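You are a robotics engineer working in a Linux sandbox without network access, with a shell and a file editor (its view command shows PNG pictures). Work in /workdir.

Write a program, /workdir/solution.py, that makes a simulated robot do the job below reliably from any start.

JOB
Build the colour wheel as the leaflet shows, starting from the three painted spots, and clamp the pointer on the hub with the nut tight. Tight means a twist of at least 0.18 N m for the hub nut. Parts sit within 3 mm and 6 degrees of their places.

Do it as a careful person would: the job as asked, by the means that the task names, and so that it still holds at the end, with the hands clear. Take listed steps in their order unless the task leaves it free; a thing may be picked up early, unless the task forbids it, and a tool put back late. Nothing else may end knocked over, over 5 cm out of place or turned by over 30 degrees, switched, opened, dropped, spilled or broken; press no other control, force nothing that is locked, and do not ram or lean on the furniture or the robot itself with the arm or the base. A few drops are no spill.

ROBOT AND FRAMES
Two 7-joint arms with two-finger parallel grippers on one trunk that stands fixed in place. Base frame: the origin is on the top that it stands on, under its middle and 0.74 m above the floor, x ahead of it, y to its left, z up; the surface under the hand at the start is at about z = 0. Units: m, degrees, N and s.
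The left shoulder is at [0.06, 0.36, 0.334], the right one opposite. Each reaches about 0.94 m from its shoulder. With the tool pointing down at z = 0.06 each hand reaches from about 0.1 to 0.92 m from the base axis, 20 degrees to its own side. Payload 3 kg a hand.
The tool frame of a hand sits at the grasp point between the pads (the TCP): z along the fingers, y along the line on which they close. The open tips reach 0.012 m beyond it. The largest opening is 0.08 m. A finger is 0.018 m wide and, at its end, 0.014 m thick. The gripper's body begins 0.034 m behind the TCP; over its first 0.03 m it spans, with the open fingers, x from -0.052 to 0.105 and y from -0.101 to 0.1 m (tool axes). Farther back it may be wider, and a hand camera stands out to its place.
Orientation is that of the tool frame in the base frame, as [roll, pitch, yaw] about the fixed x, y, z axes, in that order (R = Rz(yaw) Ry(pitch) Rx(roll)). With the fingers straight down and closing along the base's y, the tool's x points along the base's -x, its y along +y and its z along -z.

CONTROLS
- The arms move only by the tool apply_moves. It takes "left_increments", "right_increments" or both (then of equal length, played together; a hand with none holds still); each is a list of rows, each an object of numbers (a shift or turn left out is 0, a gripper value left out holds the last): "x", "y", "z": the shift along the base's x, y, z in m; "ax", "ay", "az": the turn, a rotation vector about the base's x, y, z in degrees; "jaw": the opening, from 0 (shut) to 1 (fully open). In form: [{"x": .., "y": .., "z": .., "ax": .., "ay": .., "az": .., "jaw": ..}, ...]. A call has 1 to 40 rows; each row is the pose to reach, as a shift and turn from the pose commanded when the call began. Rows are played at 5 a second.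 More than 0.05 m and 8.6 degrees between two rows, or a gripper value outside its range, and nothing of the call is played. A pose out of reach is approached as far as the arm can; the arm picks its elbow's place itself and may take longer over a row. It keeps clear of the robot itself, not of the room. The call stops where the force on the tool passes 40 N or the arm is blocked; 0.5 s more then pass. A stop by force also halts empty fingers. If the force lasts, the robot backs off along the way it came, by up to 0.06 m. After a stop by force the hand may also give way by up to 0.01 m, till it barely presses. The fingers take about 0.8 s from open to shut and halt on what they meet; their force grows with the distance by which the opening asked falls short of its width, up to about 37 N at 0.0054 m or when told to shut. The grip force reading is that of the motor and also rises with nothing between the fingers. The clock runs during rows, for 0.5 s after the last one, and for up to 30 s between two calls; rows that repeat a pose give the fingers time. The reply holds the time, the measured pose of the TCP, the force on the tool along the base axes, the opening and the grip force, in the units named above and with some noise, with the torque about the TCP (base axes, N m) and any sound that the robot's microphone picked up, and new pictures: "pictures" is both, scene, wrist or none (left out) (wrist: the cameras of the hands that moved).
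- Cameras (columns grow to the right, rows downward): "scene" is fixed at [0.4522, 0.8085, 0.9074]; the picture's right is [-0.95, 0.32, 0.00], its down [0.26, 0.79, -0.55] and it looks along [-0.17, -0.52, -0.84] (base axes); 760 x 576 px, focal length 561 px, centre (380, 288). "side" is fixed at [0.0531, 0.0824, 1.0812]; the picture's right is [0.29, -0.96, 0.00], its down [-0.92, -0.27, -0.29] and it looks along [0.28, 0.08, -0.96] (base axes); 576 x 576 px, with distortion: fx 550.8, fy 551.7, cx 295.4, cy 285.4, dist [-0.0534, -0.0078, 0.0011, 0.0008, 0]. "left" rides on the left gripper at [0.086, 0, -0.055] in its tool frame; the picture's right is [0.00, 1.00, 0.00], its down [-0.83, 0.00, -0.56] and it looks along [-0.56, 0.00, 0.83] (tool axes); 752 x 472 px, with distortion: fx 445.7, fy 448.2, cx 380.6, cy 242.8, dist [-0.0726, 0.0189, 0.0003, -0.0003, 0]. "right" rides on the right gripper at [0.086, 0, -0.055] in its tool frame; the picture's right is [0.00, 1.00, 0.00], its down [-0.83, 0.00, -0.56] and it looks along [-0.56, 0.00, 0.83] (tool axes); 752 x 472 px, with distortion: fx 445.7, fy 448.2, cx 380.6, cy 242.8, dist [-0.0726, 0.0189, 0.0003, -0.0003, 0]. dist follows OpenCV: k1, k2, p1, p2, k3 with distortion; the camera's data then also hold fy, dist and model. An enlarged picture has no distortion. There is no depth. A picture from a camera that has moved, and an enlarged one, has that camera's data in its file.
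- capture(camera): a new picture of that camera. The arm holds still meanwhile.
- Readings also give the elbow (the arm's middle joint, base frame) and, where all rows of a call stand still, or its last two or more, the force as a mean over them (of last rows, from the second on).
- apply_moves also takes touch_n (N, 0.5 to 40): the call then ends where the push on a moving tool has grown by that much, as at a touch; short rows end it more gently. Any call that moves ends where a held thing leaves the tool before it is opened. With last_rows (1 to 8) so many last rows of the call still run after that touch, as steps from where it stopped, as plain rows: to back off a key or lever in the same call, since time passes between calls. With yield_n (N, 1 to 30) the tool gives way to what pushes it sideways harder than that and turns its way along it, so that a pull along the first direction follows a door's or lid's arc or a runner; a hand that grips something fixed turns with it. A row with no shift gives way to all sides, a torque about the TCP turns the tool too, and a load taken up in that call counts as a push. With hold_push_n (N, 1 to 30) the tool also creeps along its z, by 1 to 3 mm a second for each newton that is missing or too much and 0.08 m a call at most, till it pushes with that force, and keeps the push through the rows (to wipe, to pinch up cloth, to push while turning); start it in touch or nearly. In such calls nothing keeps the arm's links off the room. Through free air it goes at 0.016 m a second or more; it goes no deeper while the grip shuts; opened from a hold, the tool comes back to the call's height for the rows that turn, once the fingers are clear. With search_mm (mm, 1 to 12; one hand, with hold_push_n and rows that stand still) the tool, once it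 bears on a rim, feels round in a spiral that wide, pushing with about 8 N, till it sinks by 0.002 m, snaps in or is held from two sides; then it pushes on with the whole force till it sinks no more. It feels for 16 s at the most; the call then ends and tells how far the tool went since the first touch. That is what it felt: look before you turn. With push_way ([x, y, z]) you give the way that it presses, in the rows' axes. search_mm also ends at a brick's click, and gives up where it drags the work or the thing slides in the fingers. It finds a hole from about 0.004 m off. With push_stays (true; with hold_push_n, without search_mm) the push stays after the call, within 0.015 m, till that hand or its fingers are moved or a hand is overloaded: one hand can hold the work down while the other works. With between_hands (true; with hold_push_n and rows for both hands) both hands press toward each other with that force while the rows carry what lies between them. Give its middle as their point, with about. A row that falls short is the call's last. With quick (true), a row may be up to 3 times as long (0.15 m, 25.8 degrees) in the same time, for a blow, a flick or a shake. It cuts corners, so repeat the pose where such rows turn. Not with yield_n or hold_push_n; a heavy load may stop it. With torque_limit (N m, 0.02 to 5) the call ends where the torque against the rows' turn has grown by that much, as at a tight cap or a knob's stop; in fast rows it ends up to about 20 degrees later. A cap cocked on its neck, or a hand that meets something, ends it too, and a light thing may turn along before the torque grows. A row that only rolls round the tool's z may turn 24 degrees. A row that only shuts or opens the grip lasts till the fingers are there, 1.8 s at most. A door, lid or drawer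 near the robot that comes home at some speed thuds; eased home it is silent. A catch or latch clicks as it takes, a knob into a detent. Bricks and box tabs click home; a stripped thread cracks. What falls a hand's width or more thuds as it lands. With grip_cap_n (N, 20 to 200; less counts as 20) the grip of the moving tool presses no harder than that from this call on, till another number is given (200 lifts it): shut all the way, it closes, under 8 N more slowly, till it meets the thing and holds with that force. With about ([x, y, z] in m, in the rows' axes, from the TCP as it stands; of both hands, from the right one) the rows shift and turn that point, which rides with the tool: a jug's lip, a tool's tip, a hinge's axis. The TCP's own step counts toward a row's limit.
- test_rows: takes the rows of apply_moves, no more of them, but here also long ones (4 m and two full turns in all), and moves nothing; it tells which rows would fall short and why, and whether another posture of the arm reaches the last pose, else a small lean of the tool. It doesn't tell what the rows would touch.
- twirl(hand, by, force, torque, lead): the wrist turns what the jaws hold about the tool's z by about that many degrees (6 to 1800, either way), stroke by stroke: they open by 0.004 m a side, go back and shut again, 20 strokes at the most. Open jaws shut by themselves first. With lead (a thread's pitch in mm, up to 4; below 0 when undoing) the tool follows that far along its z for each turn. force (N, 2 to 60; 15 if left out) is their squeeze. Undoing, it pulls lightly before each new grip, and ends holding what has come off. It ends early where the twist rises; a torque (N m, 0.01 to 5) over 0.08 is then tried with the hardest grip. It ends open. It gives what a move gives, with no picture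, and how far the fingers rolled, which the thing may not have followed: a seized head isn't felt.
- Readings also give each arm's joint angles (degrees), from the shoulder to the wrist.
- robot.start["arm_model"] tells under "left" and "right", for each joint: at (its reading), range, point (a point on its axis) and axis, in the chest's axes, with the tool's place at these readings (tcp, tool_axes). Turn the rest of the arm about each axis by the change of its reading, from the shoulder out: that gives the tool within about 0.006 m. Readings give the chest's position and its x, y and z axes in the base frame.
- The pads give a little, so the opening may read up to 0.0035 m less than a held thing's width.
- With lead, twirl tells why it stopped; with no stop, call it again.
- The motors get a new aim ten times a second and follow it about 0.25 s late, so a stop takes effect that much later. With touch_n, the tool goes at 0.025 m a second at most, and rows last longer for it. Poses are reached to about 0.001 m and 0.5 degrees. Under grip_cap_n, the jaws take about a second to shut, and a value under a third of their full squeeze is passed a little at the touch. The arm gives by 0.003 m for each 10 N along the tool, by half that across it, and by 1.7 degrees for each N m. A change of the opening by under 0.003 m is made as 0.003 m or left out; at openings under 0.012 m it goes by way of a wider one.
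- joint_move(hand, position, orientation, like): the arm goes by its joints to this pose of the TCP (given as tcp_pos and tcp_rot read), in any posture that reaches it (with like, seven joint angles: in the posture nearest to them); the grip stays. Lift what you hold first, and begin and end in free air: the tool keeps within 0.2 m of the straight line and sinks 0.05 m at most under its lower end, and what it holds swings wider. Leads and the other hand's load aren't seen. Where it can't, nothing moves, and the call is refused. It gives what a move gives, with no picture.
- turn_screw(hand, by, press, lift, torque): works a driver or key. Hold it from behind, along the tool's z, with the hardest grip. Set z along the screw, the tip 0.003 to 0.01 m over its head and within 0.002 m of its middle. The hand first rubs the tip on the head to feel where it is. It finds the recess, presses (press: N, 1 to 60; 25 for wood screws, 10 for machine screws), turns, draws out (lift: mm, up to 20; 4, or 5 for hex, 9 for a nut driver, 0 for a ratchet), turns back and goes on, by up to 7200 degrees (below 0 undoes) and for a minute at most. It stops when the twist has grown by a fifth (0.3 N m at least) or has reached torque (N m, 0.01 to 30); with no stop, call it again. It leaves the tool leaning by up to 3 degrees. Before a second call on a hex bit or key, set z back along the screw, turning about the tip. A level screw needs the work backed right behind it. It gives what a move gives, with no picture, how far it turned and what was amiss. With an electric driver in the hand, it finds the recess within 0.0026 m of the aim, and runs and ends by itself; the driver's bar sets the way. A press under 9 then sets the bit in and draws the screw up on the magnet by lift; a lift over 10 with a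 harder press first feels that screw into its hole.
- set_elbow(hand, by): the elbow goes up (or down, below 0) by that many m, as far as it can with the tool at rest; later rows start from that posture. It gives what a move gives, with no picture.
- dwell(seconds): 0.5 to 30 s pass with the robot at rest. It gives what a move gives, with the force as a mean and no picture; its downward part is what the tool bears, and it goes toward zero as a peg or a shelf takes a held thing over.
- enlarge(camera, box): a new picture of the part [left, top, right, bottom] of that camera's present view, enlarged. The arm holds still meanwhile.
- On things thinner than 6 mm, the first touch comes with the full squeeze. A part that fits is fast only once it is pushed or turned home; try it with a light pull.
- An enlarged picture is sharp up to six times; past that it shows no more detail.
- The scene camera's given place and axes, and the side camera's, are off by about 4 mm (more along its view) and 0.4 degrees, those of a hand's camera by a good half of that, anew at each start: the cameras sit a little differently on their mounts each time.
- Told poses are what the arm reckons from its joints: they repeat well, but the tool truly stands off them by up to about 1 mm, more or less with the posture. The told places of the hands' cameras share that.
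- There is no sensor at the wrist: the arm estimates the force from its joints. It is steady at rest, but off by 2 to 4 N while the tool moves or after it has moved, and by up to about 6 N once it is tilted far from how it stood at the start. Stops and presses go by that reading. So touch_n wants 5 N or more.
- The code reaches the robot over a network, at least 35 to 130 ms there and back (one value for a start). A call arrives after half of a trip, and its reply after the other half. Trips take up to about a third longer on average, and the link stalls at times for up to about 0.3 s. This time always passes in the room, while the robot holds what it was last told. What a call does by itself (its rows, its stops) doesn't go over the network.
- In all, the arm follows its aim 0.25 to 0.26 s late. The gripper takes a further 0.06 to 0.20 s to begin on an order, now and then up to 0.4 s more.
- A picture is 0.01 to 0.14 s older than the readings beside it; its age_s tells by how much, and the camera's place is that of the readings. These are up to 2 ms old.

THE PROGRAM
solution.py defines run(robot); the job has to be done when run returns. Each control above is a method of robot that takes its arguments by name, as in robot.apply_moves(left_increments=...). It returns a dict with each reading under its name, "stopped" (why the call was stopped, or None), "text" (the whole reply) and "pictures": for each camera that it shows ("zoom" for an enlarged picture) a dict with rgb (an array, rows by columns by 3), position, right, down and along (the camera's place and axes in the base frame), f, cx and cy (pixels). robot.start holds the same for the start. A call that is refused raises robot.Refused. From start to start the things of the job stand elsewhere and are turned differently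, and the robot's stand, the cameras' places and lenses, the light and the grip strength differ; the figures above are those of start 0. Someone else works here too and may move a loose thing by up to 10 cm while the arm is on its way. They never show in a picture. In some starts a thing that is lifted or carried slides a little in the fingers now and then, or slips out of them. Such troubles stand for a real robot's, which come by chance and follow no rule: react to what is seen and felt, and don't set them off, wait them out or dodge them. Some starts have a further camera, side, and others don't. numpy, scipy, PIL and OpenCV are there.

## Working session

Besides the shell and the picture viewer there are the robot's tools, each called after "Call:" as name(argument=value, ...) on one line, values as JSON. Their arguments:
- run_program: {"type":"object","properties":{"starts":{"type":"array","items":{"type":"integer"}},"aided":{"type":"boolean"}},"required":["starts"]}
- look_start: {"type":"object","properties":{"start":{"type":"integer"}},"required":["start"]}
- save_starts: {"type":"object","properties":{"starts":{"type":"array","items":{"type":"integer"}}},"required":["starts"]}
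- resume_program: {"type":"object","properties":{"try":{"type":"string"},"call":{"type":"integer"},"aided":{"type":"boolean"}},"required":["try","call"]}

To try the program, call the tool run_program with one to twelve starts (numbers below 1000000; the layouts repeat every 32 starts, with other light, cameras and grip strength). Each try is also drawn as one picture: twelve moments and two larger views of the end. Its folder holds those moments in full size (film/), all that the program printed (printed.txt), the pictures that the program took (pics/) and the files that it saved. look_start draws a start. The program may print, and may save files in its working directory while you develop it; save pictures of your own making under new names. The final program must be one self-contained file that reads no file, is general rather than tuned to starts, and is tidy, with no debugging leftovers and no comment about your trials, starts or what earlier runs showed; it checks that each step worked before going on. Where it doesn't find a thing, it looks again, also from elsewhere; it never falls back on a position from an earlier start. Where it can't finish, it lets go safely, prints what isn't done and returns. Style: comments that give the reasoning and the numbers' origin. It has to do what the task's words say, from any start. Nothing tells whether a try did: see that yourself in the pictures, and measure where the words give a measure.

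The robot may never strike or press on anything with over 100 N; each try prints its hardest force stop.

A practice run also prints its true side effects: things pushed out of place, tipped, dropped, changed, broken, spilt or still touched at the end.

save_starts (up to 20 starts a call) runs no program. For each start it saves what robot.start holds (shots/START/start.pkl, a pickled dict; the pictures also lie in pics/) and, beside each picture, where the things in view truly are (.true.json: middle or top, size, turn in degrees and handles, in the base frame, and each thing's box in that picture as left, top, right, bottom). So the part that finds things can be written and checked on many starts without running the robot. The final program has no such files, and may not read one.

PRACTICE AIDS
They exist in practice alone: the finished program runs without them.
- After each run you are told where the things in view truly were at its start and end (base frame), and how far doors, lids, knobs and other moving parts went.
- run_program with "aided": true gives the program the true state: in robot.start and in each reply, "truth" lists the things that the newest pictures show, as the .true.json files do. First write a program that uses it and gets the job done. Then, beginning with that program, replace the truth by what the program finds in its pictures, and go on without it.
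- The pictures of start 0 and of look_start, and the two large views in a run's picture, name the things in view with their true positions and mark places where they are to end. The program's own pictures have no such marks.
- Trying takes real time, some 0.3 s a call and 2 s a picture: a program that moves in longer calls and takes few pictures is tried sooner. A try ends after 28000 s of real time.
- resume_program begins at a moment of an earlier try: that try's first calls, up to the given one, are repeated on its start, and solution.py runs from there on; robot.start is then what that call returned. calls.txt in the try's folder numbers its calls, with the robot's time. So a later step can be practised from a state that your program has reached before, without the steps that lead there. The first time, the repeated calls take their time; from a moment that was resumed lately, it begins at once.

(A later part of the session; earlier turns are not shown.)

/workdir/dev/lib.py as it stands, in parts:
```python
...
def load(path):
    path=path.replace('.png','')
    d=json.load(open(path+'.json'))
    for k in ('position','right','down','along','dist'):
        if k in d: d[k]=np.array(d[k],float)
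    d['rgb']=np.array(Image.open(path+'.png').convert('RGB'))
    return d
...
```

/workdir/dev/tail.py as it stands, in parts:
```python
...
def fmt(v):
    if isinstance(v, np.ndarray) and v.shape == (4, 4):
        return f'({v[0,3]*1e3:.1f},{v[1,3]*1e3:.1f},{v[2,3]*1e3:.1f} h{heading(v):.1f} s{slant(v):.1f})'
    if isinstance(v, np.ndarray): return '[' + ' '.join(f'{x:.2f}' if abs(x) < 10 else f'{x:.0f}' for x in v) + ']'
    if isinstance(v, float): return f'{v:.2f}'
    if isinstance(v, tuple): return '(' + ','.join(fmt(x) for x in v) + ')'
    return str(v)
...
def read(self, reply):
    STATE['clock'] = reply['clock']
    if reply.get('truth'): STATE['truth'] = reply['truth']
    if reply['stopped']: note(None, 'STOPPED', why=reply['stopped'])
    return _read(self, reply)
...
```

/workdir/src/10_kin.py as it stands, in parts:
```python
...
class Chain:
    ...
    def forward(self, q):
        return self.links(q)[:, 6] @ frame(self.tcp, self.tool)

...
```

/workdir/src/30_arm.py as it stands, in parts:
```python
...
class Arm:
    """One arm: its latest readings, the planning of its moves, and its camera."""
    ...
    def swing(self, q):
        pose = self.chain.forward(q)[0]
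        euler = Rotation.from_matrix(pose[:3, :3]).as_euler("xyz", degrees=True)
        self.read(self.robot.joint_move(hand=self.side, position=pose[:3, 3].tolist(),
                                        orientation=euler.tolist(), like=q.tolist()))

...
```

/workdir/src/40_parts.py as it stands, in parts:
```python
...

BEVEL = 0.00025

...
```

```bash
cd /workdir && cat src/70_job.py dev/tail.py dev/off.py dev/build.py
```

```text
# ---------------------------------------------------------------------------- the job

# The leaflet's steps. The hues run round the disc in the order of PARTS, from yellow by way of
# red to blue, and each tint lies inside the hue that it is made from.
STEPS = (("yellow", "red", "blue"), ("orange", "violet", "green"),
         ("yellow-orange", "red-orange", "red-violet", "blue-violet", "blue-green", "yellow-green"),
         ("primrose", "peach", "rose", "lilac", "sky", "mint"))
RIB_HEIGHT = 0.0174  # of the ribs' tops above the table: mat, disc and rib together
CARRY = 0.085        # height of the TCP on the way: a held tile clears the stud by 1 cm
JAW_PLAY = 0.007     # the jaws open this much wider than a part to come down over it


def places(sense):
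    """Each part's pose in the disc's frame; sense is 1 where red lies anticlockwise of yellow."""
    found = {"pointer": frame((BOSS[1] + POINTER.thickness) * Z),
             "nut": frame((BOSS[1] + POINTER.thickness + NUT.thickness) * Z)}
    for shape, (sides, inner, outer) in RINGS.items():
        for k, name in enumerate(name for name in PARTS if PARTS[name][0] is shape):
            found[name] = (spin(sense * k * 360 / sides)
                           @ frame(((inner + outer) / 2, 0, FLOOR + shape.thickness)))
    return found


def colour_miss(name, colour):
    """How unlike a part's colour a measured chroma is; up to about 3 for the part itself."""
    _, hue, saturation = PARTS[name]
    if saturation == 0:
        return abs(colour) / 0.1
    turned = wrap(np.degrees(np.angle(colour)) - hue)
    # Glare washes a colour out but keeps its hue.
    faded = np.log((abs(colour) + 0.02) / (saturation + 0.02))
    return np.hypot(turned / (2 + 1 / saturation), faded / 0.22)


def camera_over(point, height, yaw, tip):
    """The tool pose from which the camera sees a point; at tip = 34 the tool is upright."""
    return frame(point) @ spin(yaw) @ spin(-tip, X) @ frame(height * Z) @ spin(180, X) @ inv(CAMERA)


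def say(*words):
    print(*words)


class Job:
    def __init__(self, robot):
        self.robot = robot
        self.arms = [Arm(robot, "left"), Arm(robot, "right")]
        self.busy = None     # the arm that is away from its resting place
        self.disc = None     # the disc's pose
        self.leaflet = None
        self.places = {}     # name: pose in the disc's frame where the part belongs
        self.loose = {}      # name: pose where it was last seen
        self.seated = {}     # name: measured pose in the disc's frame

    # ---- the room

    def room(self, arm, without=None, disc=None):
        """The obstacles for one arm. Till they are measured, leaflet and parts get a wide berth."""
        other = self.arms[arm is self.arms[0]]
        disc = self.disc if disc is None else disc
        room = MAST + FENCE + [arm.column] + other.as_obstacles()
        if self.leaflet is None:
            sheet = np.r_[lattice([0.45], (-2, 2), [0]), lattice([0.6], (-2, 2), [0.3])]
        else:
            sheet = place(self.leaflet, lattice([0], np.array([-0.5, 0.5]) * LEAFLET[0], (0, LEAFLET[1])))
        back = sheet[:, 0].max() + 0.03  # the wall stands just behind the leaflet
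        room += [Solid(np.r_[sheet, sheet * (0, 1, 1) + back * X, sheet * (0, 1, 0) + back * X], 0.005),
                 Solid(lattice((back, 2), (-2, 2), (-1, 2)))]
        if disc is None:
            return room + [Solid(lattice((-2, 2), (-2, 2), (-1, 0.06)))]
        room.append(Solid(lattice((-2, 2), (-2, 2), (-1, disc[2, 3] + MAT))))
        for radius, top in ((DISC_RADIUS, 0), BOSS, STUD)[:1 if without == "hub" else 3]:
            room.append(Solid(place(disc, np.r_[ring(radius, 24) + top * Z, ring(radius, 24) + MAT * Z])))
        parts = {**self.loose, **{name: disc @ pose for name, pose in self.seated.items()}}
        return room + [Solid(place(pose, PARTS[name][0].corners))
                       for name, pose in parts.items() if name != without]

    def go(self, arm, plans, without=None):
        """Move one arm, after sending the other to rest. Returns the index of the plan taken."""
        if self.busy not in (None, arm):
            self.park(self.busy)
        self.busy = arm
        return arm.travel(self.room(arm, without), plans)

    def park(self, arm):
        """Rest an arm, raised and turned away from the work."""
        base, outwards = arm.chain.shoulder * (1, 1, 0), 70 if arm.side == "left" else -10
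        plans = [(abs(off), [frame(base) @ spin(outwards + off) @ frame((0.36, 0, 0.34)) @ DOWN])
                 for off in (0, -10, 10)]
        if arm.travel(self.room(arm), plans) is None:
            raise Stuck(f"the {arm.side} arm finds no way to its resting place")
        arm.rest, self.busy = arm.q, None

    def look_at(self, arm, point, height, yaws=range(0, 360, 30), tips=(0, 17, 34)):
        """A picture of a point from the handiest of several sides, or None if none is in reach."""
        plans = [(tips.index(tip) * 20, [camera_over(point, height, yaw, tip)])
                 for yaw in yaws for tip in tips]
        return None if self.go(arm, plans) is None else arm.look()

    # ---- the disc

    def covers(self, view):
        """The bodies that may hide the disc's top in a view: the hub and what the hand holds."""
        hub = [place(self.disc, np.r_[ring(radius, 8) + top * Z, ring(radius, 8)])
               for radius, top in (BOSS, STUD)]
        return hub + ([] if view.arm.load is None else [place(view.tool, view.arm.load)])

    def match_disc(self, view, disc, reach):
        """Matches of the ribs that are still to be seen, and of the tiles seated between them."""
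        covers = self.covers(view)
        parts = [place(disc @ pose, PARTS[name][0].corners) for name, pose in self.seated.items()]
        found = [match_ribs(view, disc, reach, view.unhidden(covers + parts))]
        unhidden = view.unhidden(covers)
        for name, pose in self.seated.items():
            edges = match_edges(view, PARTS[name][0], disc @ pose, min(reach, 0.002), unhidden, False)
            edges.points = place(pose, edges.points)
            found.append(edges)
        return Matches(view, *(np.concatenate([getattr(m, key) for m in found])
                               for key in ("points", "pixels", "normals")), sum(m.sought for m in found))

    def fit_disc(self, view, guess, slack=0.001):
        """The disc's pose as this view shows it, or None where it is not near the guess."""
        step = np.zeros(6)
        for reach in (3 * slack, 2 * slack, 0.0012, 0.0008):
            found = self.match_disc(view, guess @ screw(step), reach)
            if len(found.points) < 25:
                return None
            step = solve(lambda s: found.misses(guess @ screw(s)),
                         (slack, slack, slack / 2, 0.1, 0.1, 400 * slack), step)
        pose = guess @ screw(step)
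        self.note("disc", view, n=found.sought, q=np.sum(np.abs(found.misses(pose)) < 1) / found.sought, step=step * [1e3, 1e3, 1e3, 1, 1, 1])
        return pose if np.sum(np.abs(found.misses(pose)) < 1) > 0.6 * found.sought else None

    def note(self, *a, **k):
        pass

    def search_disc(self, view):
        """Find the disc anew in a view. The three primaries tell its turn: their spots or tiles."""
        for guess in search(view, RIB_POINTS, RIB_ACROSS, 60, RIB_HEIGHT, 0.1)[:3]:
            options = []
            for sense, k in itertools.product((-1, 1), range(6)):
                disc, layout = guess @ spin(60 * k), self.places or places(sense)
                misses = []
                for name in STEPS[0]:
                    spot = disc @ layout[name] @ frame((0 if name in self.seated else -HUE.thickness) * Z)
                    points = place(spot, ring(0.015 if name in self.seated else 0.005, 12))
                    if view.shows(points, view.unhidden()).all():
                        colour = np.median(view.sample(view.project(points)[:, None]), (0, 1))
                        misses.append(abs(chroma(colour) - 0.7 * np.exp(1j * np.radians(PARTS[name][1]))))
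                if len(misses) >= 2:
                    options.append((np.mean(misses), disc, layout))
            miss, disc, layout = min(options, key=lambda option: option[0], default=(1, None, None))
            before, self.disc = self.disc, disc
            self.disc = self.fit_disc(view, disc, 0.003) if miss < 0.35 else None
            if self.disc is not None:
                self.places = layout
                return True
            self.disc = before
        return False

    def find_disc(self, arm):
        """Look for the disc where it was, then all over the table in front of the robot."""
        spots = [(0.33, y, 0) for y in (0.25, 0, 0.5, -0.25)]
        for point, height in [(self.disc[:3, 3], 0.33)] * (self.disc is not None) + [(s, 0.45) for s in spots]:
            view = self.look_at(arm, point, height)
            if view and self.search_disc(view):
                return view
        raise Stuck("the disc is not to be seen")

    def calibrate(self, arm):
        """Find how the camera really sits on the hand, and its white, from views of the disc.

        Views from all sides separate the camera's sideways offset from the disc's place, and
        views at two slants do so for the offset along the tool.
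        """
        views = [self.look_at(arm, self.disc[:3, 3], height, range(yaw - 30, yaw + 31, 15), tips)
                 for yaw, height, tips in ((90, 0.3, (0, 17)), (0, 0.2, (34, 17)), (270, 0.24, (0, 17, 34)),
                                           (180, 0.2, (34, 17)), (90, 0.17, (34,)))]
        views = [view for view in views if view]
        poses = [self.fit_disc(view, self.disc, 0.003) for view in views]
        found = [self.match_disc(v, pose, 0.001) for v, pose in zip(views, poses) if pose is not None]
        if len(found) < 2:
            return False
        level = frame((*self.disc[:2, 3], RIB_HEIGHT)) @ spin(heading(self.disc))
        # Unknowns: the disc, the mount, and for each view the arm's own error of about 0.3 mm.
        x = solve(lambda x: np.concatenate([
            m.misses(frame(x[12 + 3 * k:15 + 3 * k]) @ level @ screw(x[:6]), m.view.told @ screw(x[6:12]))
            for k, m in enumerate(found)]),
            [0.005, 0.005, 0.0004, 0.05, 0.05, 1, 0.003, 0.003, 0.005] + [0.3] * 3 + [0.0003] * 3 * len(found),
            noise=0.3)
        self.disc, arm.mount = level @ screw(x[:6]), x[6:12]
        self.note("mount", None, n=len(found), mount=arm.mount * [1e3, 1e3, 1e3, 1, 1, 1], disc=unscrew(self.disc) * [1e3, 1e3, 1e3, 1, 1, 1])
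        grey = np.concatenate([m.view.sample(m.pixels[:, None])[:, 0] for m in found])
        arm.white = np.median(grey[grey.max(1) < 245], 0)
        return True

    # ---- the loose parts

    def notice(self, views, names, heights=(0.0,)):
        """Look for parts in some views and record where they lie. Returns the names found."""
        seen = []
        for view, shape in itertools.product(views, {PARTS[name][0] for name in names}):
            unhidden = view.unhidden()
            kin = [name for name in PARTS if PARTS[name][0] is shape]
            for height in heights:
                top = self.disc[2, 3] + MAT + height + (0.016 if shape is POINTER else shape.thickness)
                for guess in search(view, shape.edge, shape.outward, shape.period, top, 0.35)[:40]:
                    colour = view.colour(shape, guess, unhidden)
                    tone = chroma(colour / view.arm.white * view.arm.white.mean())
                    if min(colour_miss(name, tone) for name in kin) > 5:
                        continue
                    if shape is POINTER and colour.max() > 0.7 * view.arm.white.max():
                        continue
                    if shape is NUT and self.on_mark(guess):
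                        continue
                    pose, quality = fit_part([view], shape, guess, (0.003, 0.003, 0.002, 4, 4, 5))
                    share = view.shows(place(pose, shape.edge), unhidden).mean()
                    if quality > 0.8 and share > 0.7:
                        seen.append((quality + 0.2 * share, shape, pose, tone, view))
        distinct = []
        for item in sorted(seen, key=lambda item: -item[0]):
            if all(np.linalg.norm((item[2] - other[2])[:2, 3]) > 0.02 for other in distinct):
                distinct.append(item)
        # Each name goes to one thing only; nearness to its last place settles close colours.
        known = {**self.loose, **{name: self.disc @ pose for name, pose in self.seated.items()}}
        cost = np.array([[colour_miss(name, tone) - 2 * (name in known and distance(known[name], pose) < 0.02)
                          if PARTS[name][0] is shape else 99 for name in PARTS]
                         for _, shape, pose, tone, _ in distinct]).reshape(-1, len(PARTS))
        found = []
        for i, j in zip(*linear_sum_assignment(np.minimum(cost, 6))):
            name, (_, shape, pose, tone, view) = list(PARTS)[j], distinct[i]
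            if cost[i, j] < 5 and name not in self.seated:
                self.loose[name] = pose
                found.append(name)
                self.note("part", None, name=name, pose=pose, cost=cost[i, j], q=distinct[i][0], tone=(np.degrees(np.angle(tone)), abs(tone)))
        return found

    def on_mark(self, pose):
        """The boss and the painted spots are as round and as wide as the nut."""
        marks = [self.disc] + [self.disc @ self.places[name] for name in STEPS[0]]
        return any(np.linalg.norm((pose - mark)[:2, 3]) < 0.01 for mark in marks)

    def nearest_arm(self, point):
        return self.arms[int(point[1] < 0.1)]

    def hunt(self, name):
        """Look for a part from above: round where it was last, then over the whole table."""
        spots = [self.disc[:3, 3] + (x, y, 0) for y in (0.3, 0, -0.3, 0.5, -0.5) for x in (-0.1, 0.08)]
        last = self.loose.pop(name, None)
        if last is not None:
            spots = [last[:3, 3]] + sorted(spots, key=lambda spot: np.linalg.norm(spot - last[:3, 3]))
        for spot, height in itertools.product(spots, (0.3,)):
            view = self.look_at(self.nearest_arm(spot), spot, height)
            if view and name in self.notice([view], PARTS, (0.0, 0.012, 0.022)):
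                return
        raise Stuck(f"the {name} is not to be found")

    def survey(self):
        for arm in self.arms:
            # The hands may start close to the leaflet, which leans away: back and up is free.
            arm.slide(frame((min(arm.pose[0, 3], 0.44), arm.pose[1, 3], max(arm.pose[2, 3], 0.36)),
                            arm.pose[:3, :3]))
            arm.rest = arm.q
        self.park(self.arms[1])
        views = [self.find_disc(self.arms[0])]
        for arm, side in zip(self.arms, (1, -1)):
            if not self.calibrate(arm):
                self.find_disc(arm)
                if not self.calibrate(arm):
                    raise Stuck(f"the {arm.side} camera gets no good view of the disc")
            if self.leaflet is None:
                views.append(self.look_at(arm, self.disc[:3, 3] + 0.2 * X, 0.42, (90, 75, 105), (34, 17)))
                self.leaflet = find_leaflet([view for view in views if view], self.disc)
                self.note("leaflet", None, pose=self.leaflet)
            views += [self.look_at(arm, self.disc[:3, 3] + (x, side * 0.3, 0), 0.36, (90, 270))
                      for x in (0.06, -0.08)]
        self.notice([view for view in views if view], PARTS)
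        for name in PARTS:
            if name not in self.loose:
                self.hunt(name)

    # ---- choosing a grip

    def approach(self, tool):
        """The poses of a straight descent from carrying height."""
        return [raised(tool, max(CARRY - tool[2, 3], 0.05)), tool]

    def reachable(self, arm, room, tool, opening):
        """The cost of a descent to a tool pose, or None where hand or arm has no room for it."""
        poses = self.approach(tool)
        line = [raised(tool, h) for h in np.linspace(0, distance(*poses), 6)]
        if hand_clearance(room, line, hand_points(opening)).min() < 0.0003:
            return None
        return min((cost for cost, _ in arm.postures(room, poses)), default=None)

    def picks(self, name, firm=True):
        """Ways to take a part as it lies: (cost, arm, grip), cheap grips first."""
        rooms = {arm: self.room(arm, name) for arm in self.arms}
        for grip, arm in itertools.product(GRIPS[PARTS[name][0]], self.arms):
            if grip.firm or not firm:
                cost = self.reachable(arm, rooms[arm], self.loose[name] @ grip.tool, grip.width + JAW_PLAY)
                if cost is not None:
                    yield grip.cost + cost + 30 * (arm is not self.busy), arm, grip

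    def seats(self, name, arm, grip, disc):
        """Ways to put a held part in its place: (cost, the part's pose in the disc's frame)."""
        room, options = self.room(arm, name, disc), []
        for yaw in range(0, 360, PARTS[name][0].period):
            goal = self.places[name] @ spin(yaw)
            cost = self.reachable(arm, room, disc @ goal @ grip.tool, grip.width + 0.001)
            if cost is not None:
                options.append((cost, goal))
        return sorted(options, key=lambda option: option[0])

    def plan(self, name, picks, disc):
        """The cheapest of the picks with which the part can also be seated, or None."""
        plans = []
        for cost, arm, grip in picks:
            if plans and grip.cost > min(plan[0] for plan in plans):
                break
            seats = self.seats(name, arm, grip, disc)
            if seats:
                plans.append((cost + seats[0][0], name, arm, grip))
                if len(plans) == 4:
                    break
        return min(plans, key=lambda plan: plan[0], default=None)

    # ---- handling

    def lower(self, arm, tool, touch=8):
        """Go down to a pose, stopping at a touch. Returns how much higher the tool stayed."""
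        arm.slide(tool, 0.005, touch_n=touch)
        return arm.pose[2, 3] - tool[2, 3]

    def rise(self, arm):
        arm.slide(raised(arm.pose, max(CARRY - arm.pose[2, 3], 0.045)))

    def pick(self, name, arm, grip):
        """Look at a part from close by and take it. False means: plan again."""
        shape, expected = PARTS[name][0], self.loose[name]
        if self.go(arm, [(0, self.approach(expected @ grip.tool))]) is None:
            self.note("no way to pick", None, name=name)
            return False
        arm.set_jaw(grip.width + JAW_PLAY)
        view = arm.look()
        heights = (max(expected[2, 3] - self.disc[2, 3] - 0.003, 0),)
        if name not in self.notice([view], PARTS, heights):
            self.hunt(name)
            return False
        pose = self.loose[name]
        pose = pose @ spin(shape.period * round(wrap(heading(expected) - heading(pose)) / shape.period))
        if slant(pose) < 3:
            pose = frame(pose[:3, 3]) @ spin(heading(pose))
        self.loose[name], tool = pose, pose @ grip.tool
        self.note("pick", view, name=name, pose=pose)
        if (distance(pose, expected) > 0.015 or abs(wrap(heading(pose) - heading(expected))) > 15
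                or self.reachable(arm, self.room(arm, name), tool, grip.width + JAW_PLAY) is None):
            return False
        arm.slide(raised(tool, 0.02))
        left = self.lower(arm, tool)
        self.note("down", None, left=left * 1e3, off=unscrew(inv(tool) @ arm.pose) * [1e3, 1e3, 1e3, 1, 1, 1], stopped=arm.stopped, q=arm.q)
        if distance(arm.pose, tool) < 0.0025:
            arm.set_jaw(0)
            self.note("shut", None, d=(arm.opening - grip.width) * 1e3, force=arm.force)
            if -0.006 < arm.opening - grip.width < 0.003:
                arm.load = place(inv(grip.tool), shape.corners)
                self.rise(arm)
                return True
            arm.set_jaw(grip.width + JAW_PLAY)
        self.rise(arm)
        return False

    def held(self, view, name, guess):
        """A held part's pose in the tool frame, or None where the picture does not show it."""
        shape = PARTS[name][0]
        # The pads fix the part across the fingers; along them it may have slid or tipped.
        axis = np.abs(guess[1, :3])
        spread = np.r_[np.where(axis > 0.7, 0.0005, 0.002), np.where(axis > 0.7, 3, 0.7)]
        best = None
        for x, z in ((0, 0), (0.004, 0), (-0.004, 0), (0, 0.003), (0.008, 0), (-0.008, 0)):
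            pose, quality = fit_part([view], shape, view.tool @ frame((x, 0, z)) @ guess, spread,
                                     (0.003, 0.0015, 0.0008))
            if best is None or quality > best[0]:
                best = quality, inv(view.tool) @ pose
            if quality > 0.93:
                break
        self.note("held", view, name=name, q=best[0], pose=view.tool @ best[1], d=unscrew(inv(guess) @ best[1]) * [1e3, 1e3, 1e3, 1, 1, 1])
        return best[1] if best[0] > 0.7 else None

    def seat(self, name, arm, grip):
        shape, held = PARTS[name][0], inv(grip.tool)
        seats = self.seats(name, arm, grip, self.disc)
        taken = self.go(arm, [(cost, self.approach(self.disc @ goal @ grip.tool)) for cost, goal in seats], name)
        if taken is None:
            raise Stuck("no way")
        goal = seats[taken][1]
        entry = -FLOOR if shape in RINGS else STUD[1] - goal[2, 3] + shape.thickness
        for height in (entry + 0.012, entry + 0.003):
            view = arm.look()
            held = self.held(view, name, held)
            arm.load = place(held, shape.corners)
            self.disc = self.fit_disc(view, self.disc)
            tool = self.disc @ goal @ inv(held)
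            arm.slide(raised(tool, height))
        for _ in range(3):
            off = unscrew(inv(raised(tool, height)) @ arm.pose)
            self.note("align", None, off=off * [1e3, 1e3, 1e3, 1, 1, 1])
            if np.abs(off[:2]).max() < 0.00015:
                break
            arm.slide(raised(tool, height))
        left = self.lower(arm, tool)
        self.note("in", None, left=left * 1e3, off=unscrew(inv(tool) @ arm.pose) * [1e3, 1e3, 1e3, 1, 1, 1], stopped=arm.stopped, force=arm.force, q=arm.q)
        arm.set_jaw(grip.width + 0.003)
        arm.load = None
        self.rise(arm)
        view = arm.look()
        del self.loose[name]
        self.seated[name] = goal
        self.disc = self.fit_disc(view, self.disc)
        pose, quality = fit_part([view], shape, self.disc @ goal, (0.001, 0.001, 0.002, 3, 3, 1), (0.002, 0.0012, 0.0008), False)
        self.note("check", view, name=name, q=quality, pose=pose, d=unscrew(inv(self.disc @ goal) @ pose) * [1e3, 1e3, 1e3, 1, 1, 1])

    def build(self):
        self.survey()
        for step in STEPS:
            for name in step:
                for _ in range(3):
                    plan = self.plan(name, self.picks(name), self.disc)
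                    self.note("plan", None, name=name, plan=plan and (round(plan[0]), plan[2].side, plan[3].cost))
                    if plan is None:
                        break
                    if self.pick(*plan[1:]):
                        self.seat(*plan[1:])
                        break


# ---- development only
import pickle, time, traceback
np.set_printoptions(precision=2, suppress=True, linewidth=200)
LOG, NOTES, STATE = [], open('notes.txt', 'w'), {}
def fmt(v):
    if isinstance(v, np.ndarray) and v.shape == (4, 4):
        return f'({v[0,3]*1e3:.1f},{v[1,3]*1e3:.1f},{v[2,3]*1e3:.1f} h{heading(v):.1f} s{slant(v):.1f})'
    if isinstance(v, np.ndarray): return '[' + ' '.join(f'{x:.2f}' if abs(x) < 10 else f'{x:.0f}' for x in v) + ']'
    if isinstance(v, float): return f'{v:.2f}'
    if isinstance(v, tuple): return '(' + ','.join(fmt(x) for x in v) + ')'
    return str(v)
def note(self, what, view=None, **k):
    extra = ''
    if 'name' in k and 'pose' in k and STATE.get('truth'):
        n = k['name'].replace('-', ' '); sh = PARTS[k['name']][0]
        for t in STATE['truth']:
            if t['name'] in (n + ' hue tile', n + ' tint tile', n, 'wheel ' + n):
                extra = f" TRUE err {fmt((place(k['pose'], -sh.thickness / 2 * Z) - t['centre']) * 1e3)} yaw {wrap(heading(k['pose']) - t['yaw'] - 90, min(sh.period,360)):.1f} tilt {t['tilt']}"
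    NOTES.write(f"{STATE.get('n',0)} {STATE.get('clock',0):.0f}s {what} " + ' '.join(f'{a}={fmt(b)}' for a, b in k.items()) + extra + '\n'); NOTES.flush()
    if view is not None and hasattr(view, 'entry'): view.entry.setdefault('notes', []).append((what, k))
Job.note = Arm.note = note
_read, _init = Arm.read, View.__init__
def read(self, reply):
    STATE['clock'] = reply['clock']
    if reply.get('truth'): STATE['truth'] = reply['truth']
    if reply['stopped']: note(None, 'STOPPED', why=reply['stopped'])
    return _read(self, reply)
def init(self, arm, picture):
    _init(self, arm, picture); job = STATE.get('job')
    self.entry = dict(tag=str(STATE.get('n')), side=arm.side, pose=arm.pose, opening=arm.opening, q=arm.q, load=arm.load, mount=arm.mount, white=arm.white,
                      truth=STATE.get('truth'), pic=picture, disc=job.disc, seated=dict(job.seated), loose=dict(job.loose), places=job.places, leaflet=job.leaflet)
    LOG.append(self.entry)
Arm.read, View.__init__ = read, init
class Counted:
    def __init__(s, r): s._r = r
    def __getattr__(s, k):
        f = getattr(s._r, k)
        if k in ('start', 'Refused'): return f
        def g(**a):
            STATE['n'] = STATE.get('n', 0) + 1
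            return f(**a)
        return g
def run(robot):
    t = time.time(); job = STATE['job'] = Job(Counted(robot))
    try:
        work(job)
    except Exception:
        traceback.print_exc(limit=-3)
    finally:
        for e in LOG: e['pic'] = {k: v for k, v in e['pic'].items() if k != 'rgb'} | {'png': cv2.imencode('.png', e['pic']['rgb'])[1]}
        pickle.dump(LOG, open('log.pkl', 'wb')); print('real', round(time.time() - t), 'cpu', round(time.process_time()), 'pictures', len(LOG), 'seated', len(job.seated))
def work(job): job.build()
"""offline helpers: load the sources and logged views"""
import glob, pickle, types, sys, time
import numpy as np
from PIL import Image
np.set_printoptions(precision=2,suppress=True,linewidth=200)
for _p in sorted(glob.glob('/workdir/src/[0-9][0-9]_*.py')): exec(compile(open(_p).read(),_p,'exec'))
class Fake:
    def __init__(s,side): s.side=side; s.mount=np.zeros(6); s.white=np.zeros(3); s.load=None
def views(run):
    log=pickle.load(open(f'/workdir/runs/{run}/log.pkl','rb')); arms={k:Fake(k) for k in('left','right')}; out=[]; T={}
    for e in log:
        a=arms[e['side']]; a.pose=e['pose']; a.opening=e['opening']; a.load=e.get('load'); v=View(a,e['pic']); v.tag=e['tag']; v.entry=e; out.append(v)
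        for t in e.get('truth') or []: T[t['name']]=t
    return arms,out,T
SURVEYS=[p.split('/')[-1] for p in sorted(glob.glob('/workdir/runs/013_*'))]
def save(p,im): Image.fromarray(np.clip(im,0,255).astype(np.uint8)).save(p)
def montage(p,ims,cols,sc=1):
    ims=[cv2.resize(np.clip(i,0,255).astype(np.uint8),None,fx=sc,fy=sc,interpolation=cv2.INTER_AREA) for i in ims]
    h=max(i.shape[0] for i in ims); w=max(i.shape[1] for i in ims); M=np.zeros((-(-len(ims)//cols)*h,cols*w,3),np.uint8)
    for k,i in enumerate(ims): M[k//cols*h:k//cols*h+i.shape[0],k%cols*w:k%cols*w+i.shape[1]]=i if i.ndim==3 else i[...,None]
    save(p,M)
import sys, glob
# usage: build.py [extra tail files]; joins src/NN_*.py into solution.py
parts=sorted(glob.glob('/workdir/src/[0-9][0-9]_*.py'))
upto=None
args=sys.argv[1:]
if args and args[0].isdigit(): upto=args.pop(0); parts=[p for p in parts if p.split('/')[-1][:2]<=upto]
text=''.join(open(p).read() for p in parts+args)
open('/workdir/solution.py','w').write(text.rstrip()+'\n')
print(len(text.splitlines()),'lines')
```

```bash
cd /workdir && sed -i 's/^BEVEL = 0.00025/BEVEL = 0.00018/' src/40_parts.py && python3 dev/build.py dev/tail.py && python3 -c "import solution" ; rm -f notes.txt
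```

```text
1319 lines
```

Call:
run_program(starts=[10], aided=true)

```text
start 10: the program ran to its end; ended at 5 s after 3 calls; force stops 0; side effects: none; picture: runs/014_start10/film.png
truly, at the start (base frame, m): colour wheel disc middle [0.355, 0.2, 0.028], turned -90.0 degrees; primrose tint tile middle [0.332, -0.236, 0.011], turned -103.0 degrees; peach tint tile middle [0.517, -0.141, 0.011], turned -78.0 degrees; rose tint tile middle [0.395, 0.497, 0.011], turned -90.0 degrees; lilac tint tile middle [0.224, -0.106, 0.011], turned 32.0 degrees; sky tint tile middle [0.475, -0.015, 0.011], turned 144.0 degrees; mint tint tile middle [0.315, 0.405, 0.011], turned -90.0 degrees; yellow hue tile middle [0.235, 0.405, 0.011], turned -90.0 degrees; yellow orange hue tile middle [0.315, 0.497, 0.011], turned -90.0 degrees; orange hue tile middle [0.365, -0.093, 0.011], turned 176.0 degrees; red orange hue tile middle [0.315, 0.589, 0.011], turned -90.0 degrees; red hue tile middle [0.328, -0.016, 0.011], turned -8.0 degrees; red violet hue tile middle [0.395, 0.405, 0.011], turned -90.0 degrees; violet hue tile middle [0.452, -0.221, 0.011], turned -157.0 degrees; blue violet hue tile middle [0.235, 0.497, 0.011], turned -90.0 degrees; blue hue tile middle [0.185, -0.249, 0.01], turned -165.0 degrees
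truly, at the end (base frame, m): colour wheel disc middle [0.355, 0.2, 0.028], turned -90.0 degrees; primrose tint tile middle [0.332, -0.236, 0.011], turned -103.0 degrees; peach tint tile middle [0.517, -0.141, 0.011], turned -78.0 degrees; rose tint tile middle [0.395, 0.497, 0.011], turned -90.0 degrees; lilac tint tile middle [0.224, -0.106, 0.011], turned 32.0 degrees; sky tint tile middle [0.475, -0.015, 0.011], turned 144.0 degrees; mint tint tile middle [0.315, 0.405, 0.011], turned -90.0 degrees; yellow hue tile middle [0.235, 0.405, 0.011], turned -90.0 degrees; yellow orange hue tile middle [0.315, 0.497, 0.011], turned -90.0 degrees; orange hue tile middle [0.365, -0.093, 0.011], turned 176.0 degrees; red orange hue tile middle [0.315, 0.589, 0.011], turned -90.0 degrees; red hue tile middle [0.328, -0.016, 0.011], turned -8.0 degrees; red violet hue tile middle [0.395, 0.405, 0.011], turned -90.0 degrees; violet hue tile middle [0.452, -0.221, 0.011], turned -157.0 degrees; blue violet hue tile middle [0.235, 0.497, 0.011], turned -90.0 degrees; blue hue tile middle [0.185, -0.249, 0.01], turned -165.0 degrees
Traceback (most recent call last):
  File "solution.py", line 1255, in build
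    self.survey()
    ~~~~~~~~~~~^^
  File "solution.py", line 1096, in survey
    views = [self.find_disc(self.arms[0])]
             ~~~~~~~~~~~~~~^^^^^^^^^^^^^^
  File "solution.py", line 995, in find_disc
    for point, height in [(self.disc[:3, 3], 0.33)] * (self.disc is not None) + [(s, 0.45) for s in spots]:
                           ~~~~~~~~~^^^^^^^
TypeError: 'NoneType' object is not subscriptable
real 2 cpu 0 pictures 0 seated 0
```

```bash
cd /workdir && python3 - <<'E'
p='src/70_job.py'; s=open(p).read()
s=s.replace('''        spots = [(0.33, y, 0) for y in (0.25, 0, 0.5, -0.25)]
        for point, height in [(self.disc[:3, 3], 0.33)] * (self.disc is not None) + [(s, 0.45) for s in spots]:
''','''        spots = [] if self.disc is None else [(self.disc[:3, 3], 0.33)]
        for point, height in spots + [((0.33, y, 0), 0.45) for y in (0.25, 0, 0.5, -0.25)]:
''')
open(p,'w').write(s)
E
python3 dev/build.py dev/tail.py
```

```text
1319 lines
```

Call:
run_program(starts=[10], aided=true)

```text
start 10: the program ran to its end; ended at 140 s after 67 calls; force stops 0; side effects: wheel blue is still touched; picture: runs/015_start10/film.png
truly, at the start (base frame, m): colour wheel disc middle [0.355, 0.2, 0.028], turned -90.0 degrees; primrose tint tile middle [0.332, -0.236, 0.011], turned -103.0 degrees; peach tint tile middle [0.517, -0.141, 0.011], turned -78.0 degrees; rose tint tile middle [0.395, 0.497, 0.011], turned -90.0 degrees; lilac tint tile middle [0.224, -0.106, 0.011], turned 32.0 degrees; sky tint tile middle [0.475, -0.015, 0.011], turned 144.0 degrees; mint tint tile middle [0.315, 0.405, 0.011], turned -90.0 degrees; yellow hue tile middle [0.235, 0.405, 0.011], turned -90.0 degrees; yellow orange hue tile middle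 [0.315, 0.497, 0.011], turned -90.0 degrees; orange hue tile middle [0.365, -0.093, 0.011], turned 176.0 degrees; red orange hue tile middle [0.315, 0.589, 0.011], turned -90.0 degrees; red hue tile middle [0.328, -0.016, 0.011], turned -8.0 degrees; red violet hue tile middle [0.395, 0.405, 0.011], turned -90.0 degrees; violet hue tile middle [0.452, -0.221, 0.011], turned -157.0 degrees; blue violet hue tile middle [0.235, 0.497, 0.011], turned -90.0 degrees; blue hue tile middle [0.185, -0.249, 0.01], turned -165.0 degrees
truly, at the end (base frame, m): colour wheel disc middle [0.355, 0.2, 0.028], turned -90.0 degrees; primrose tint tile middle [0.332, -0.236, 0.011], turned -103.0 degrees; peach tint tile middle [0.517, -0.141, 0.011], turned -78.0 degrees; rose tint tile middle [0.395, 0.497, 0.011], turned -90.0 degrees; lilac tint tile middle [0.224, -0.106, 0.011], turned 32.0 degrees; sky tint tile middle [0.475, -0.015, 0.011], turned 144.0 degrees; mint tint tile middle [0.315, 0.405, 0.011], turned -90.0 degrees; yellow hue tile middle [0.235, 0.405, 0.011], turned -90.0 degrees; yellow orange hue tile middle [0.315, 0.497, 0.011], turned -90.0 degrees; orange hue tile middle [0.365, -0.093, 0.011], turned 176.0 degrees; red orange hue tile middle [0.315, 0.589, 0.011], turned -90.0 degrees; red hue tile middle [0.302, 0.107, 0.02], turned 150.0 degrees; red violet hue tile middle [0.395, 0.405, 0.011], turned -90.0 degrees; violet hue tile middle [0.452, -0.221, 0.011], turned -157.0 degrees; blue violet hue tile middle [0.235, 0.497, 0.011], turned -90.0 degrees; blue hue tile middle [0.185, -0.248, 0.071], turned -165.0 degrees
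Traceback (most recent call last):
  File "solution.py", line 1319, in work
    def work(job): job.build()
                   ~~~~~~~~~^^
  File "solution.py", line 1264, in build
    self.seat(*plan[1:])
    ~~~~~~~~~^^^^^^^^^^^
  File "solution.py", line 1226, in seat
    raise Stuck("no way")
<run_path>.Stuck: no way
real 126 cpu 48 pictures 22 seated 1
```

```bash
cd /workdir && cat runs/015_start10/notes.txt | cut -c1-260; ls runs/015_start10
```

```text
5 10s disc n=324 q=0.99 step=[-1.92 -0.14 4.33 0.10 0.08 -0.02]
15 31s disc n=324 q=1.00 step=[-0.41 -2.44 -0.67 -0.05 0.07 0.01]
15 31s disc n=277 q=0.99 step=[2.43 2.24 -1.50 0.08 -0.01 0.01]
15 31s disc n=296 q=0.99 step=[7.41 -3.38 -3.06 0.01 -0.01 0.02]
15 31s disc n=281 q=0.98 step=[1.35 -6.19 -2.83 -0.10 -0.06 0.06]
15 31s disc n=256 q=0.98 step=[-1.30 -3.75 -2.68 -0.02 -0.08 0.05]
15 31s mount n=5 mount=[-0.22 3.01 3.67 -0.04 -0.05 0.12] disc=[355 200 18 0.07 0.02 -0.12]
17 34s leaflet pose=(523.9,199.2,4.4 h-0.2 s28.9)
32 63s disc n=324 q=1.00 step=[-2.24 0.31 -1.50 -0.05 0.06 0.03]
32 63s disc n=287 q=0.86 step=[-0.44 2.34 -2.36 -0.04 0.06 -0.04]
32 63s disc n=297 q=1.00 step=[2.32 2.26 -1.35 0.07 -0.09 0.05]
32 63s disc n=287 q=0.94 step=[1.21 1.35 -2.46 -0.00 -0.08 0.01]
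32 63s disc n=260 q=0.97 step=[-0.38 0.34 -2.13 -0.07 -0.03 -0.04]
32 63s mount n=5 mount=[0.50 2.00 -1.74 -0.02 0.11 -0.06] disc=[355 201 18 0.06 -0.01 -0.02]
36 69s part name=red-orange pose=(315.5,589.0,16.7 h-0.3 s0.3) cost=0.66 q=1.20 tone=(7.74,0.77) TRUE err [0.57 -0.04 -0.80] yaw -0.3 tilt 0
36 69s part name=yellow-orange pose=(315.3,495.9,18.3 h0.0 s0.4) cost=0.52 q=1.20 tone=(35.70,0.74) TRUE err [0.28 -1.17 0.77] yaw 0.0 tilt 0
36 69s part name=red-violet pose=(394.1,403.8,18.8 h-1.0 s4.4) cost=0.45 q=1.20 tone=(-32.35,0.58) TRUE err [-0.41 -1.42 1.30] yaw -1.0 tilt 0
36 69s part name=mint pose=(315.2,403.7,19.2 h-0.1 s0.9) cost=0.96 q=1.20 tone=(129.67,0.27) TRUE err [0.12 -1.32 1.67] yaw -0.1 tilt 0
36 69s part name=rose pose=(395.0,495.5,18.4 h-0.4 s2.6) cost=0.67 q=1.20 tone=(-9.01,0.41) TRUE err [0.28 -1.50 0.90] yaw -0.4 tilt 0
36 69s part name=blue-green pose=(386.4,621.7,17.2 h-38.5 s0.8) cost=0.61 q=1.20 tone=(-175.65,0.68)
36 69s part name=blue-violet pose=(235.5,496.1,17.8 h0.1 s1.3) cost=0.47 q=1.20 tone=(-115.97,0.50) TRUE err [0.44 -1.03 0.26] yaw 0.1 tilt 0
36 69s part name=violet pose=(452.1,-219.3,16.8 h-67.8 s2.2) cost=0.17 q=1.20 tone=(-98.30,0.60) TRUE err [-0.03 1.43 -0.71] yaw -0.8 tilt 0
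36 69s part name=orange pose=(365.3,-91.3,18.0 h-94.1 s1.7) cost=1.01 q=1.20 tone=(17.59,0.59) TRUE err [0.09 1.76 0.46] yaw -0.1 tilt 0
36 69s part name=red pose=(327.0,-15.2,20.0 h81.4 s3.8) cost=0.35 q=1.20 tone=(-3.01,0.68) TRUE err [-0.75 0.45 2.50] yaw -0.6 tilt 0
36 69s part name=lilac pose=(224.1,-104.6,15.6 h121.9 s5.8) cost=0.19 q=1.20 tone=(-100.38,0.27) TRUE err [-0.49 1.58 -1.89] yaw -0.1 tilt 0
36 69s part name=blue pose=(185.4,-248.0,16.6 h-75.1 s5.4) cost=0.30 q=1.19 tone=(-136.95,0.70) TRUE err [0.43 1.58 0.09] yaw -0.1 tilt 6
36 69s part name=sky pose=(474.3,-16.0,16.0 h-126.1 s0.3) cost=0.09 q=1.19 tone=(-145.40,0.37) TRUE err [-0.73 -0.95 -1.49] yaw -0.1 tilt 0
36 69s part name=pointer pose=(469.5,478.8,28.4 h91.0 s21.5) cost=0.42 q=1.18 tone=(0.18,0.04)
36 69s part name=yellow-green pose=(186.3,601.1,17.2 h138.1 s6.7) cost=0.74 q=1.16 tone=(81.44,0.52)
36 69s part name=green pose=(205.0,-8.0,14.3 h18.6 s0.7) cost=1.30 q=1.15 tone=(130.52,0.54)
36 69s part name=nut pose=(439.9,-92.6,22.7 h21.1 s1.0) cost=1.27 q=1.14 tone=(44.23,0.65)
36 69s part name=primrose pose=(331.6,-234.0,19.3 h-12.9 s1.8) cost=0.11 q=1.13 tone=(55.59,0.31) TRUE err [-0.23 1.86 1.82] yaw 0.1 tilt 0
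36 69s part name=peach pose=(514.3,-138.1,19.2 h11.2 s0.7) cost=0.40 q=1.12 tone=(25.61,0.39) TRUE err [-2.78 2.89 1.69] yaw -0.8 tilt 0
36 69s part name=yellow pose=(235.8,404.7,19.5 h-0.1 s0.8) cost=0.42 q=1.02 tone=(49.66,0.77) TRUE err [0.69 -0.23 2.03] yaw -0.1 tilt 0
36 69s plan name=yellow plan=None
36 69s plan name=red plan=(17,right,0.00)
39 103s part name=red pose=(328.4,-15.2,17.3 h82.1 s0.2) cost=-1.85 q=1.20 tone=(-3.11,0.76) TRUE err [0.38 0.78 -0.21] yaw 0.1 tilt 0
39 103s part name=orange pose=(365.9,-92.8,16.7 h-93.6 s0.9) cost=-1.68 q=1.13 tone=(19.74,0.75) TRUE err [0.99 0.20 -0.84] yaw 0.4 tilt 0
39 103s pick name=red pose=(328.4,-15.2,17.3 h82.1 s0.0) TRUE err [0.39 0.77 -0.21] yaw 0.1 tilt 0
41 107s down left=-0.79 off=[0.04 0.33 0.79 0.00 0.30 -0.08] stopped=None q=[47 23 3.40 146 -6.10 10 64]
42 108s shut d=-0.70 force=[-0.60 -0.60 0.60]
45 114s held name=red q=0.98 pose=(302.6,109.1,81.6 h-119.7 s1.2) d=[-0.92 0.56 1.43 1.18 -0.27 0.62] TRUE err [-0.34 1.04 1.13] yaw 0.3 tilt 0
45 114s disc n=115 q=0.87 step=[-0.06 -0.29 0.48 -0.01 -0.07 0.07]
47 116s held name=red q=0.89 pose=(300.5,107.9,41.9 h-120.3 s1.8) d=[0.06 -0.70 -1.08 -1.90 0.11 -0.69] TRUE err [-0.69 0.99 -0.55] yaw -0.3 tilt 1
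47 116s disc n=66 q=0.82 step=[-0.22 -0.17 -0.01 -0.00 -0.09 -0.00]
48 117s align off=[-0.58 -0.69 -0.31 -0.19 0.05 0.31]
49 118s align off=[0.50 0.18 -0.10 -0.19 0.05 -0.19]
50 119s align off=[0.48 -0.04 0.30 0.11 -0.35 -0.18]
52 120s in left=0.71 off=[-0.08 0.17 -0.71 -0.19 0.05 -0.19] stopped=None force=[-0.40 0.80 -0.50] q=[63 29 0.10 130 -2.70 20 -85]
55 123s disc n=178 q=0.88 step=[0.42 0.11 0.10 0.09 -0.13 -0.04]
55 123s check name=red q=0.95 pose=(301.7,108.0,26.8 h-120.1 s1.4) d=[0.02 0.24 0.16 0.93 -1.02 -0.08] TRUE err [-0.24 0.85 0.33] yaw -0.1 tilt 0
55 123s plan name=blue plan=(121,right,30.00)
58 130s part name=blue pose=(185.4,-248.6,16.6 h-75.2 s7.0) cost=-1.88 q=1.20 tone=(-135.62,0.69) TRUE err [0.45 1.19 0.16] yaw -0.2 tilt 6
58 130s pick name=blue pose=(185.4,-248.6,16.6 h-75.2 s7.0) TRUE err [0.45 1.19 0.16] yaw -0.2 tilt 6
58 130s plan name=blue plan=(133,right,54.00)
61 134s part name=blue pose=(185.5,-248.4,16.8 h-75.3 s7.1) cost=-1.83 q=1.20 tone=(-135.42,0.68) TRUE err [0.56 1.36 0.38] yaw -0.3 tilt 6
61 134s pick name=blue pose=(185.5,-248.4,16.8 h-75.3 s7.1) TRUE err [0.56 1.36 0.38] yaw -0.3 tilt 6
63 137s down left=0.12 off=[-0.18 0.21 -0.12 -0.15 -0.20 0.20] stopped=None q=[6.90 22 7.60 162 -146 -6.60 -35]
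64 139s shut d=-0.80 force=[-2.20 0.80 1.20]
66 140s refused a=[27 6.90 -7.20 163 -155 -19 -20] b=[39 24 14 131 -5.96 23 -56] why=it found no way there; nothing moved
67 140s refused a=[27 6.90 -7.20 163 -155 -19 -20] b=[10 16 38 148 -9.29 19 -108] why=it found no way there; nothing moved
calls.txt
film
film.png
log.pkl
notes.txt
pics
printed.txt
solution.py
```

View /workdir/runs/015_start10/film.png

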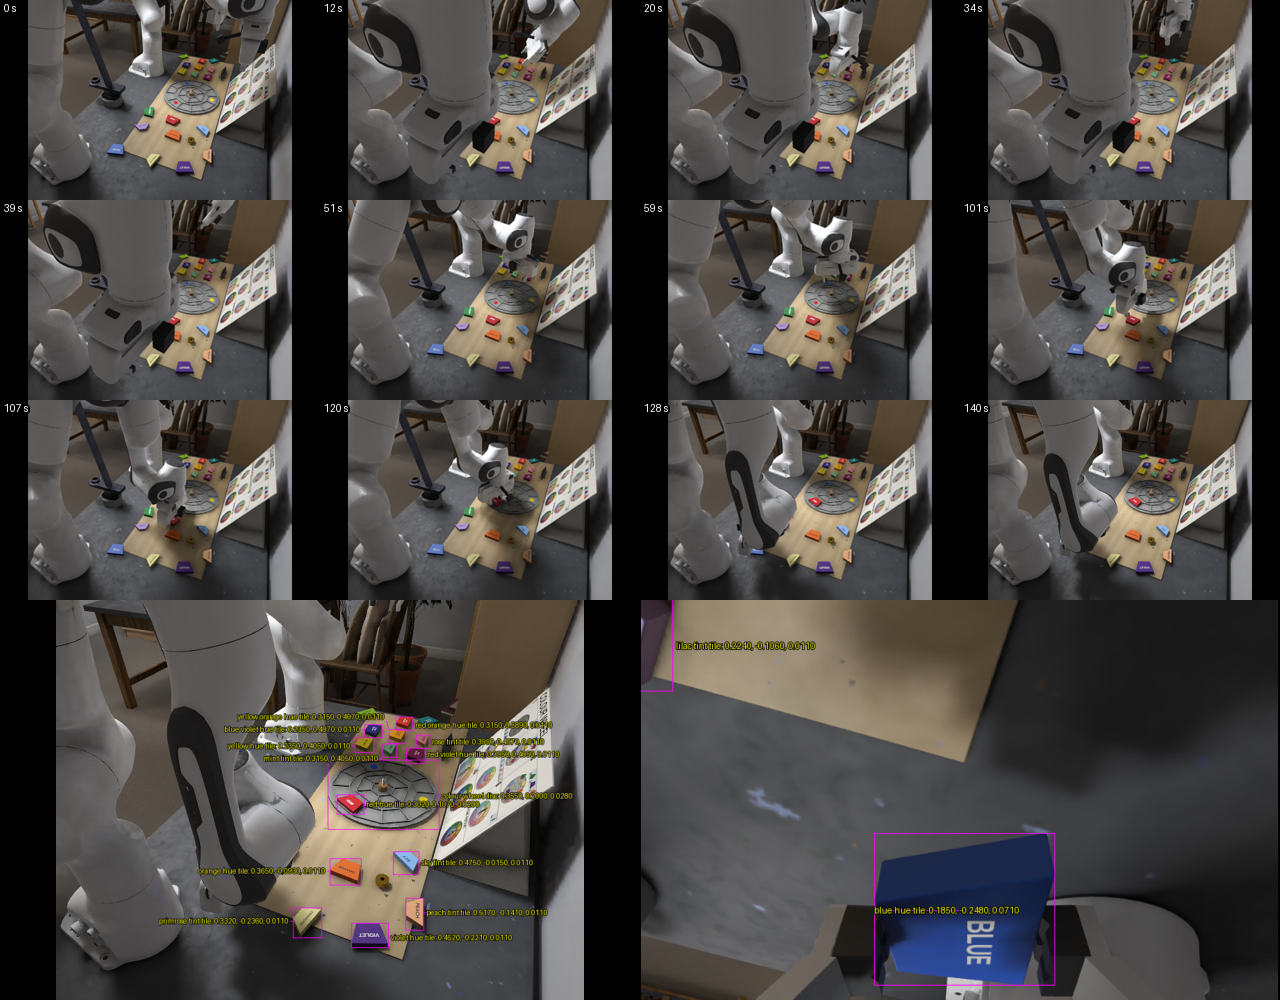

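```bash
cd /workdir && sed -n 55,70p runs/015_start10/calls.txt | cut -c1-330; python3 - <<'E'
import pickle,numpy as np
np.set_printoptions(precision=3,suppress=True,linewidth=200)
s=pickle.load(open('shots/10/start.pkl','rb'))
m=s['arm_model']['right']
for k in m: print(k,np.array(m[k]))
E
grep -rn "no way" runs/*/printed.txt | cut -c1-200 | head -20
```

```text
55 123.3 s apply_moves
56 127.9 s joint_move
57 129.2 s apply_moves
58 129.9 s apply_moves
59 132.3 s joint_move
60 133.1 s apply_moves
61 133.8 s apply_moves
62 135.8 s apply_moves
63 137.3 s apply_moves
64 138.8 s apply_moves
65 139.9 s apply_moves
at [37.28 19.32  4.04 94.9  -1.41 65.83 41.7 ]
range [[-164.  164.]
 [ -99.   99.]
 [-164.  164.]
 [   6.  174.]
 [-164.  164.]
 [ -33.  179.]
 [-209.  119.]]
point [[ 0.06  -0.36   0.   ]
 [ 0.06  -0.36   0.   ]
 [ 0.143 -0.297  0.298]
 [ 0.202 -0.245  0.271]
 [ 0.49   0.009  0.189]
 [ 0.49   0.009  0.189]
 [ 0.555  0.068  0.082]]
axis [[ 0.     0.     1.   ]
 [-0.606  0.796  0.   ]
 [ 0.263  0.2    0.944]
 [-0.657  0.753  0.023]
 [ 0.681  0.607 -0.409]
 [-0.665  0.747  0.001]
 [-0.001  0.001 -1.   ]]
slides [False False False False False False False]
tcp [ 0.555  0.068 -0.018]
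tool_axes [[-1.     0.     0.001]
 [ 0.     1.     0.001]
 [-0.001  0.001 -1.   ]]
runs/010_start1/printed.txt:15:refused [  68.   56.    1.   63.   -1.   61. -111.] it found no way there; nothing moved
runs/010_start1/printed.txt:17:refused [ 68.  56.   1.  63.  -1.  61. -21.] it found no way there; nothing moved
runs/010_start1/printed.txt:19:refused [68. 56.  1. 63. -1. 61. 69.] it found no way there; nothing moved
runs/010_start1/printed.txt:35:refused [  68.   56.    1.   63.   -1.   61. -111.] it found no way there; nothing moved
runs/010_start1/printed.txt:37:refused [ 68.  56.   1.  63.  -1.  61. -21.] it found no way there; nothing moved
runs/010_start1/printed.txt:39:refused [68. 56.  1. 63. -1. 61. 69.] it found no way there; nothing moved
runs/013_start1/printed.txt:1:refused it found no way there; nothing moved
runs/013_start20/printed.txt:5:refused it found no way there; nothing moved
runs/013_start20/printed.txt:6:refused it found no way there; nothing moved
runs/013_start20/printed.txt:7:refused it found no way there; nothing moved
runs/013_start20/printed.txt:8:refused it found no way there; nothing moved
runs/013_start20/printed.txt:9:refused it found no way there; nothing moved
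runs/013_start23/printed.txt:1:refused it found no way there; nothing moved
runs/015_start10/printed.txt:9:    raise Stuck("no way")
runs/015_start10/printed.txt:10:<run_path>.Stuck: no way
```

```bash
cd /workdir && cat > dev/x1.py <<'E'

def work(job): pass
def run(robot):
    import pickle
    print([k for k in robot.start if 'left' not in k and 'right' not in k])
    s = pickle.load(open('/workdir/shots/10/start.pkl', 'rb'))
    now = robot.start
    class R:
        start = s; Refused = robot.Refused
        def __getattr__(self, k): return getattr(robot, k)
    arm = Arm(R(), 'right'); arm.read(now)
    a = arm.q.copy(); b = np.array([39, 24, 14, 131, -5.96, 23, -56.])
    print('a', a, fmt(arm.pose))
    for t in np.linspace(0, 1, 11):
        q = a + t * (b - a); p = arm.chain.forward(q)[0]
        print(round(t, 1), q, fmt(p))
    for t in (1, 0.8, 0.6, 0.4, 0.3, 0.2, 0.1, 0.03):
        try:
            arm.swing(a + t * (b - a)); print(t, 'ok', arm.q); break
        except robot.Refused as e:
            print(t, e)
    for t in (1, 0.8, 0.6):
        try:
            arm.swing(a + t * (b - a)); print(t, 'ok', arm.q); break
        except robot.Refused as e:
            print(t, e)
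E
python3 dev/build.py dev/tail.py dev/x1.py
```

```text
1345 lines
```

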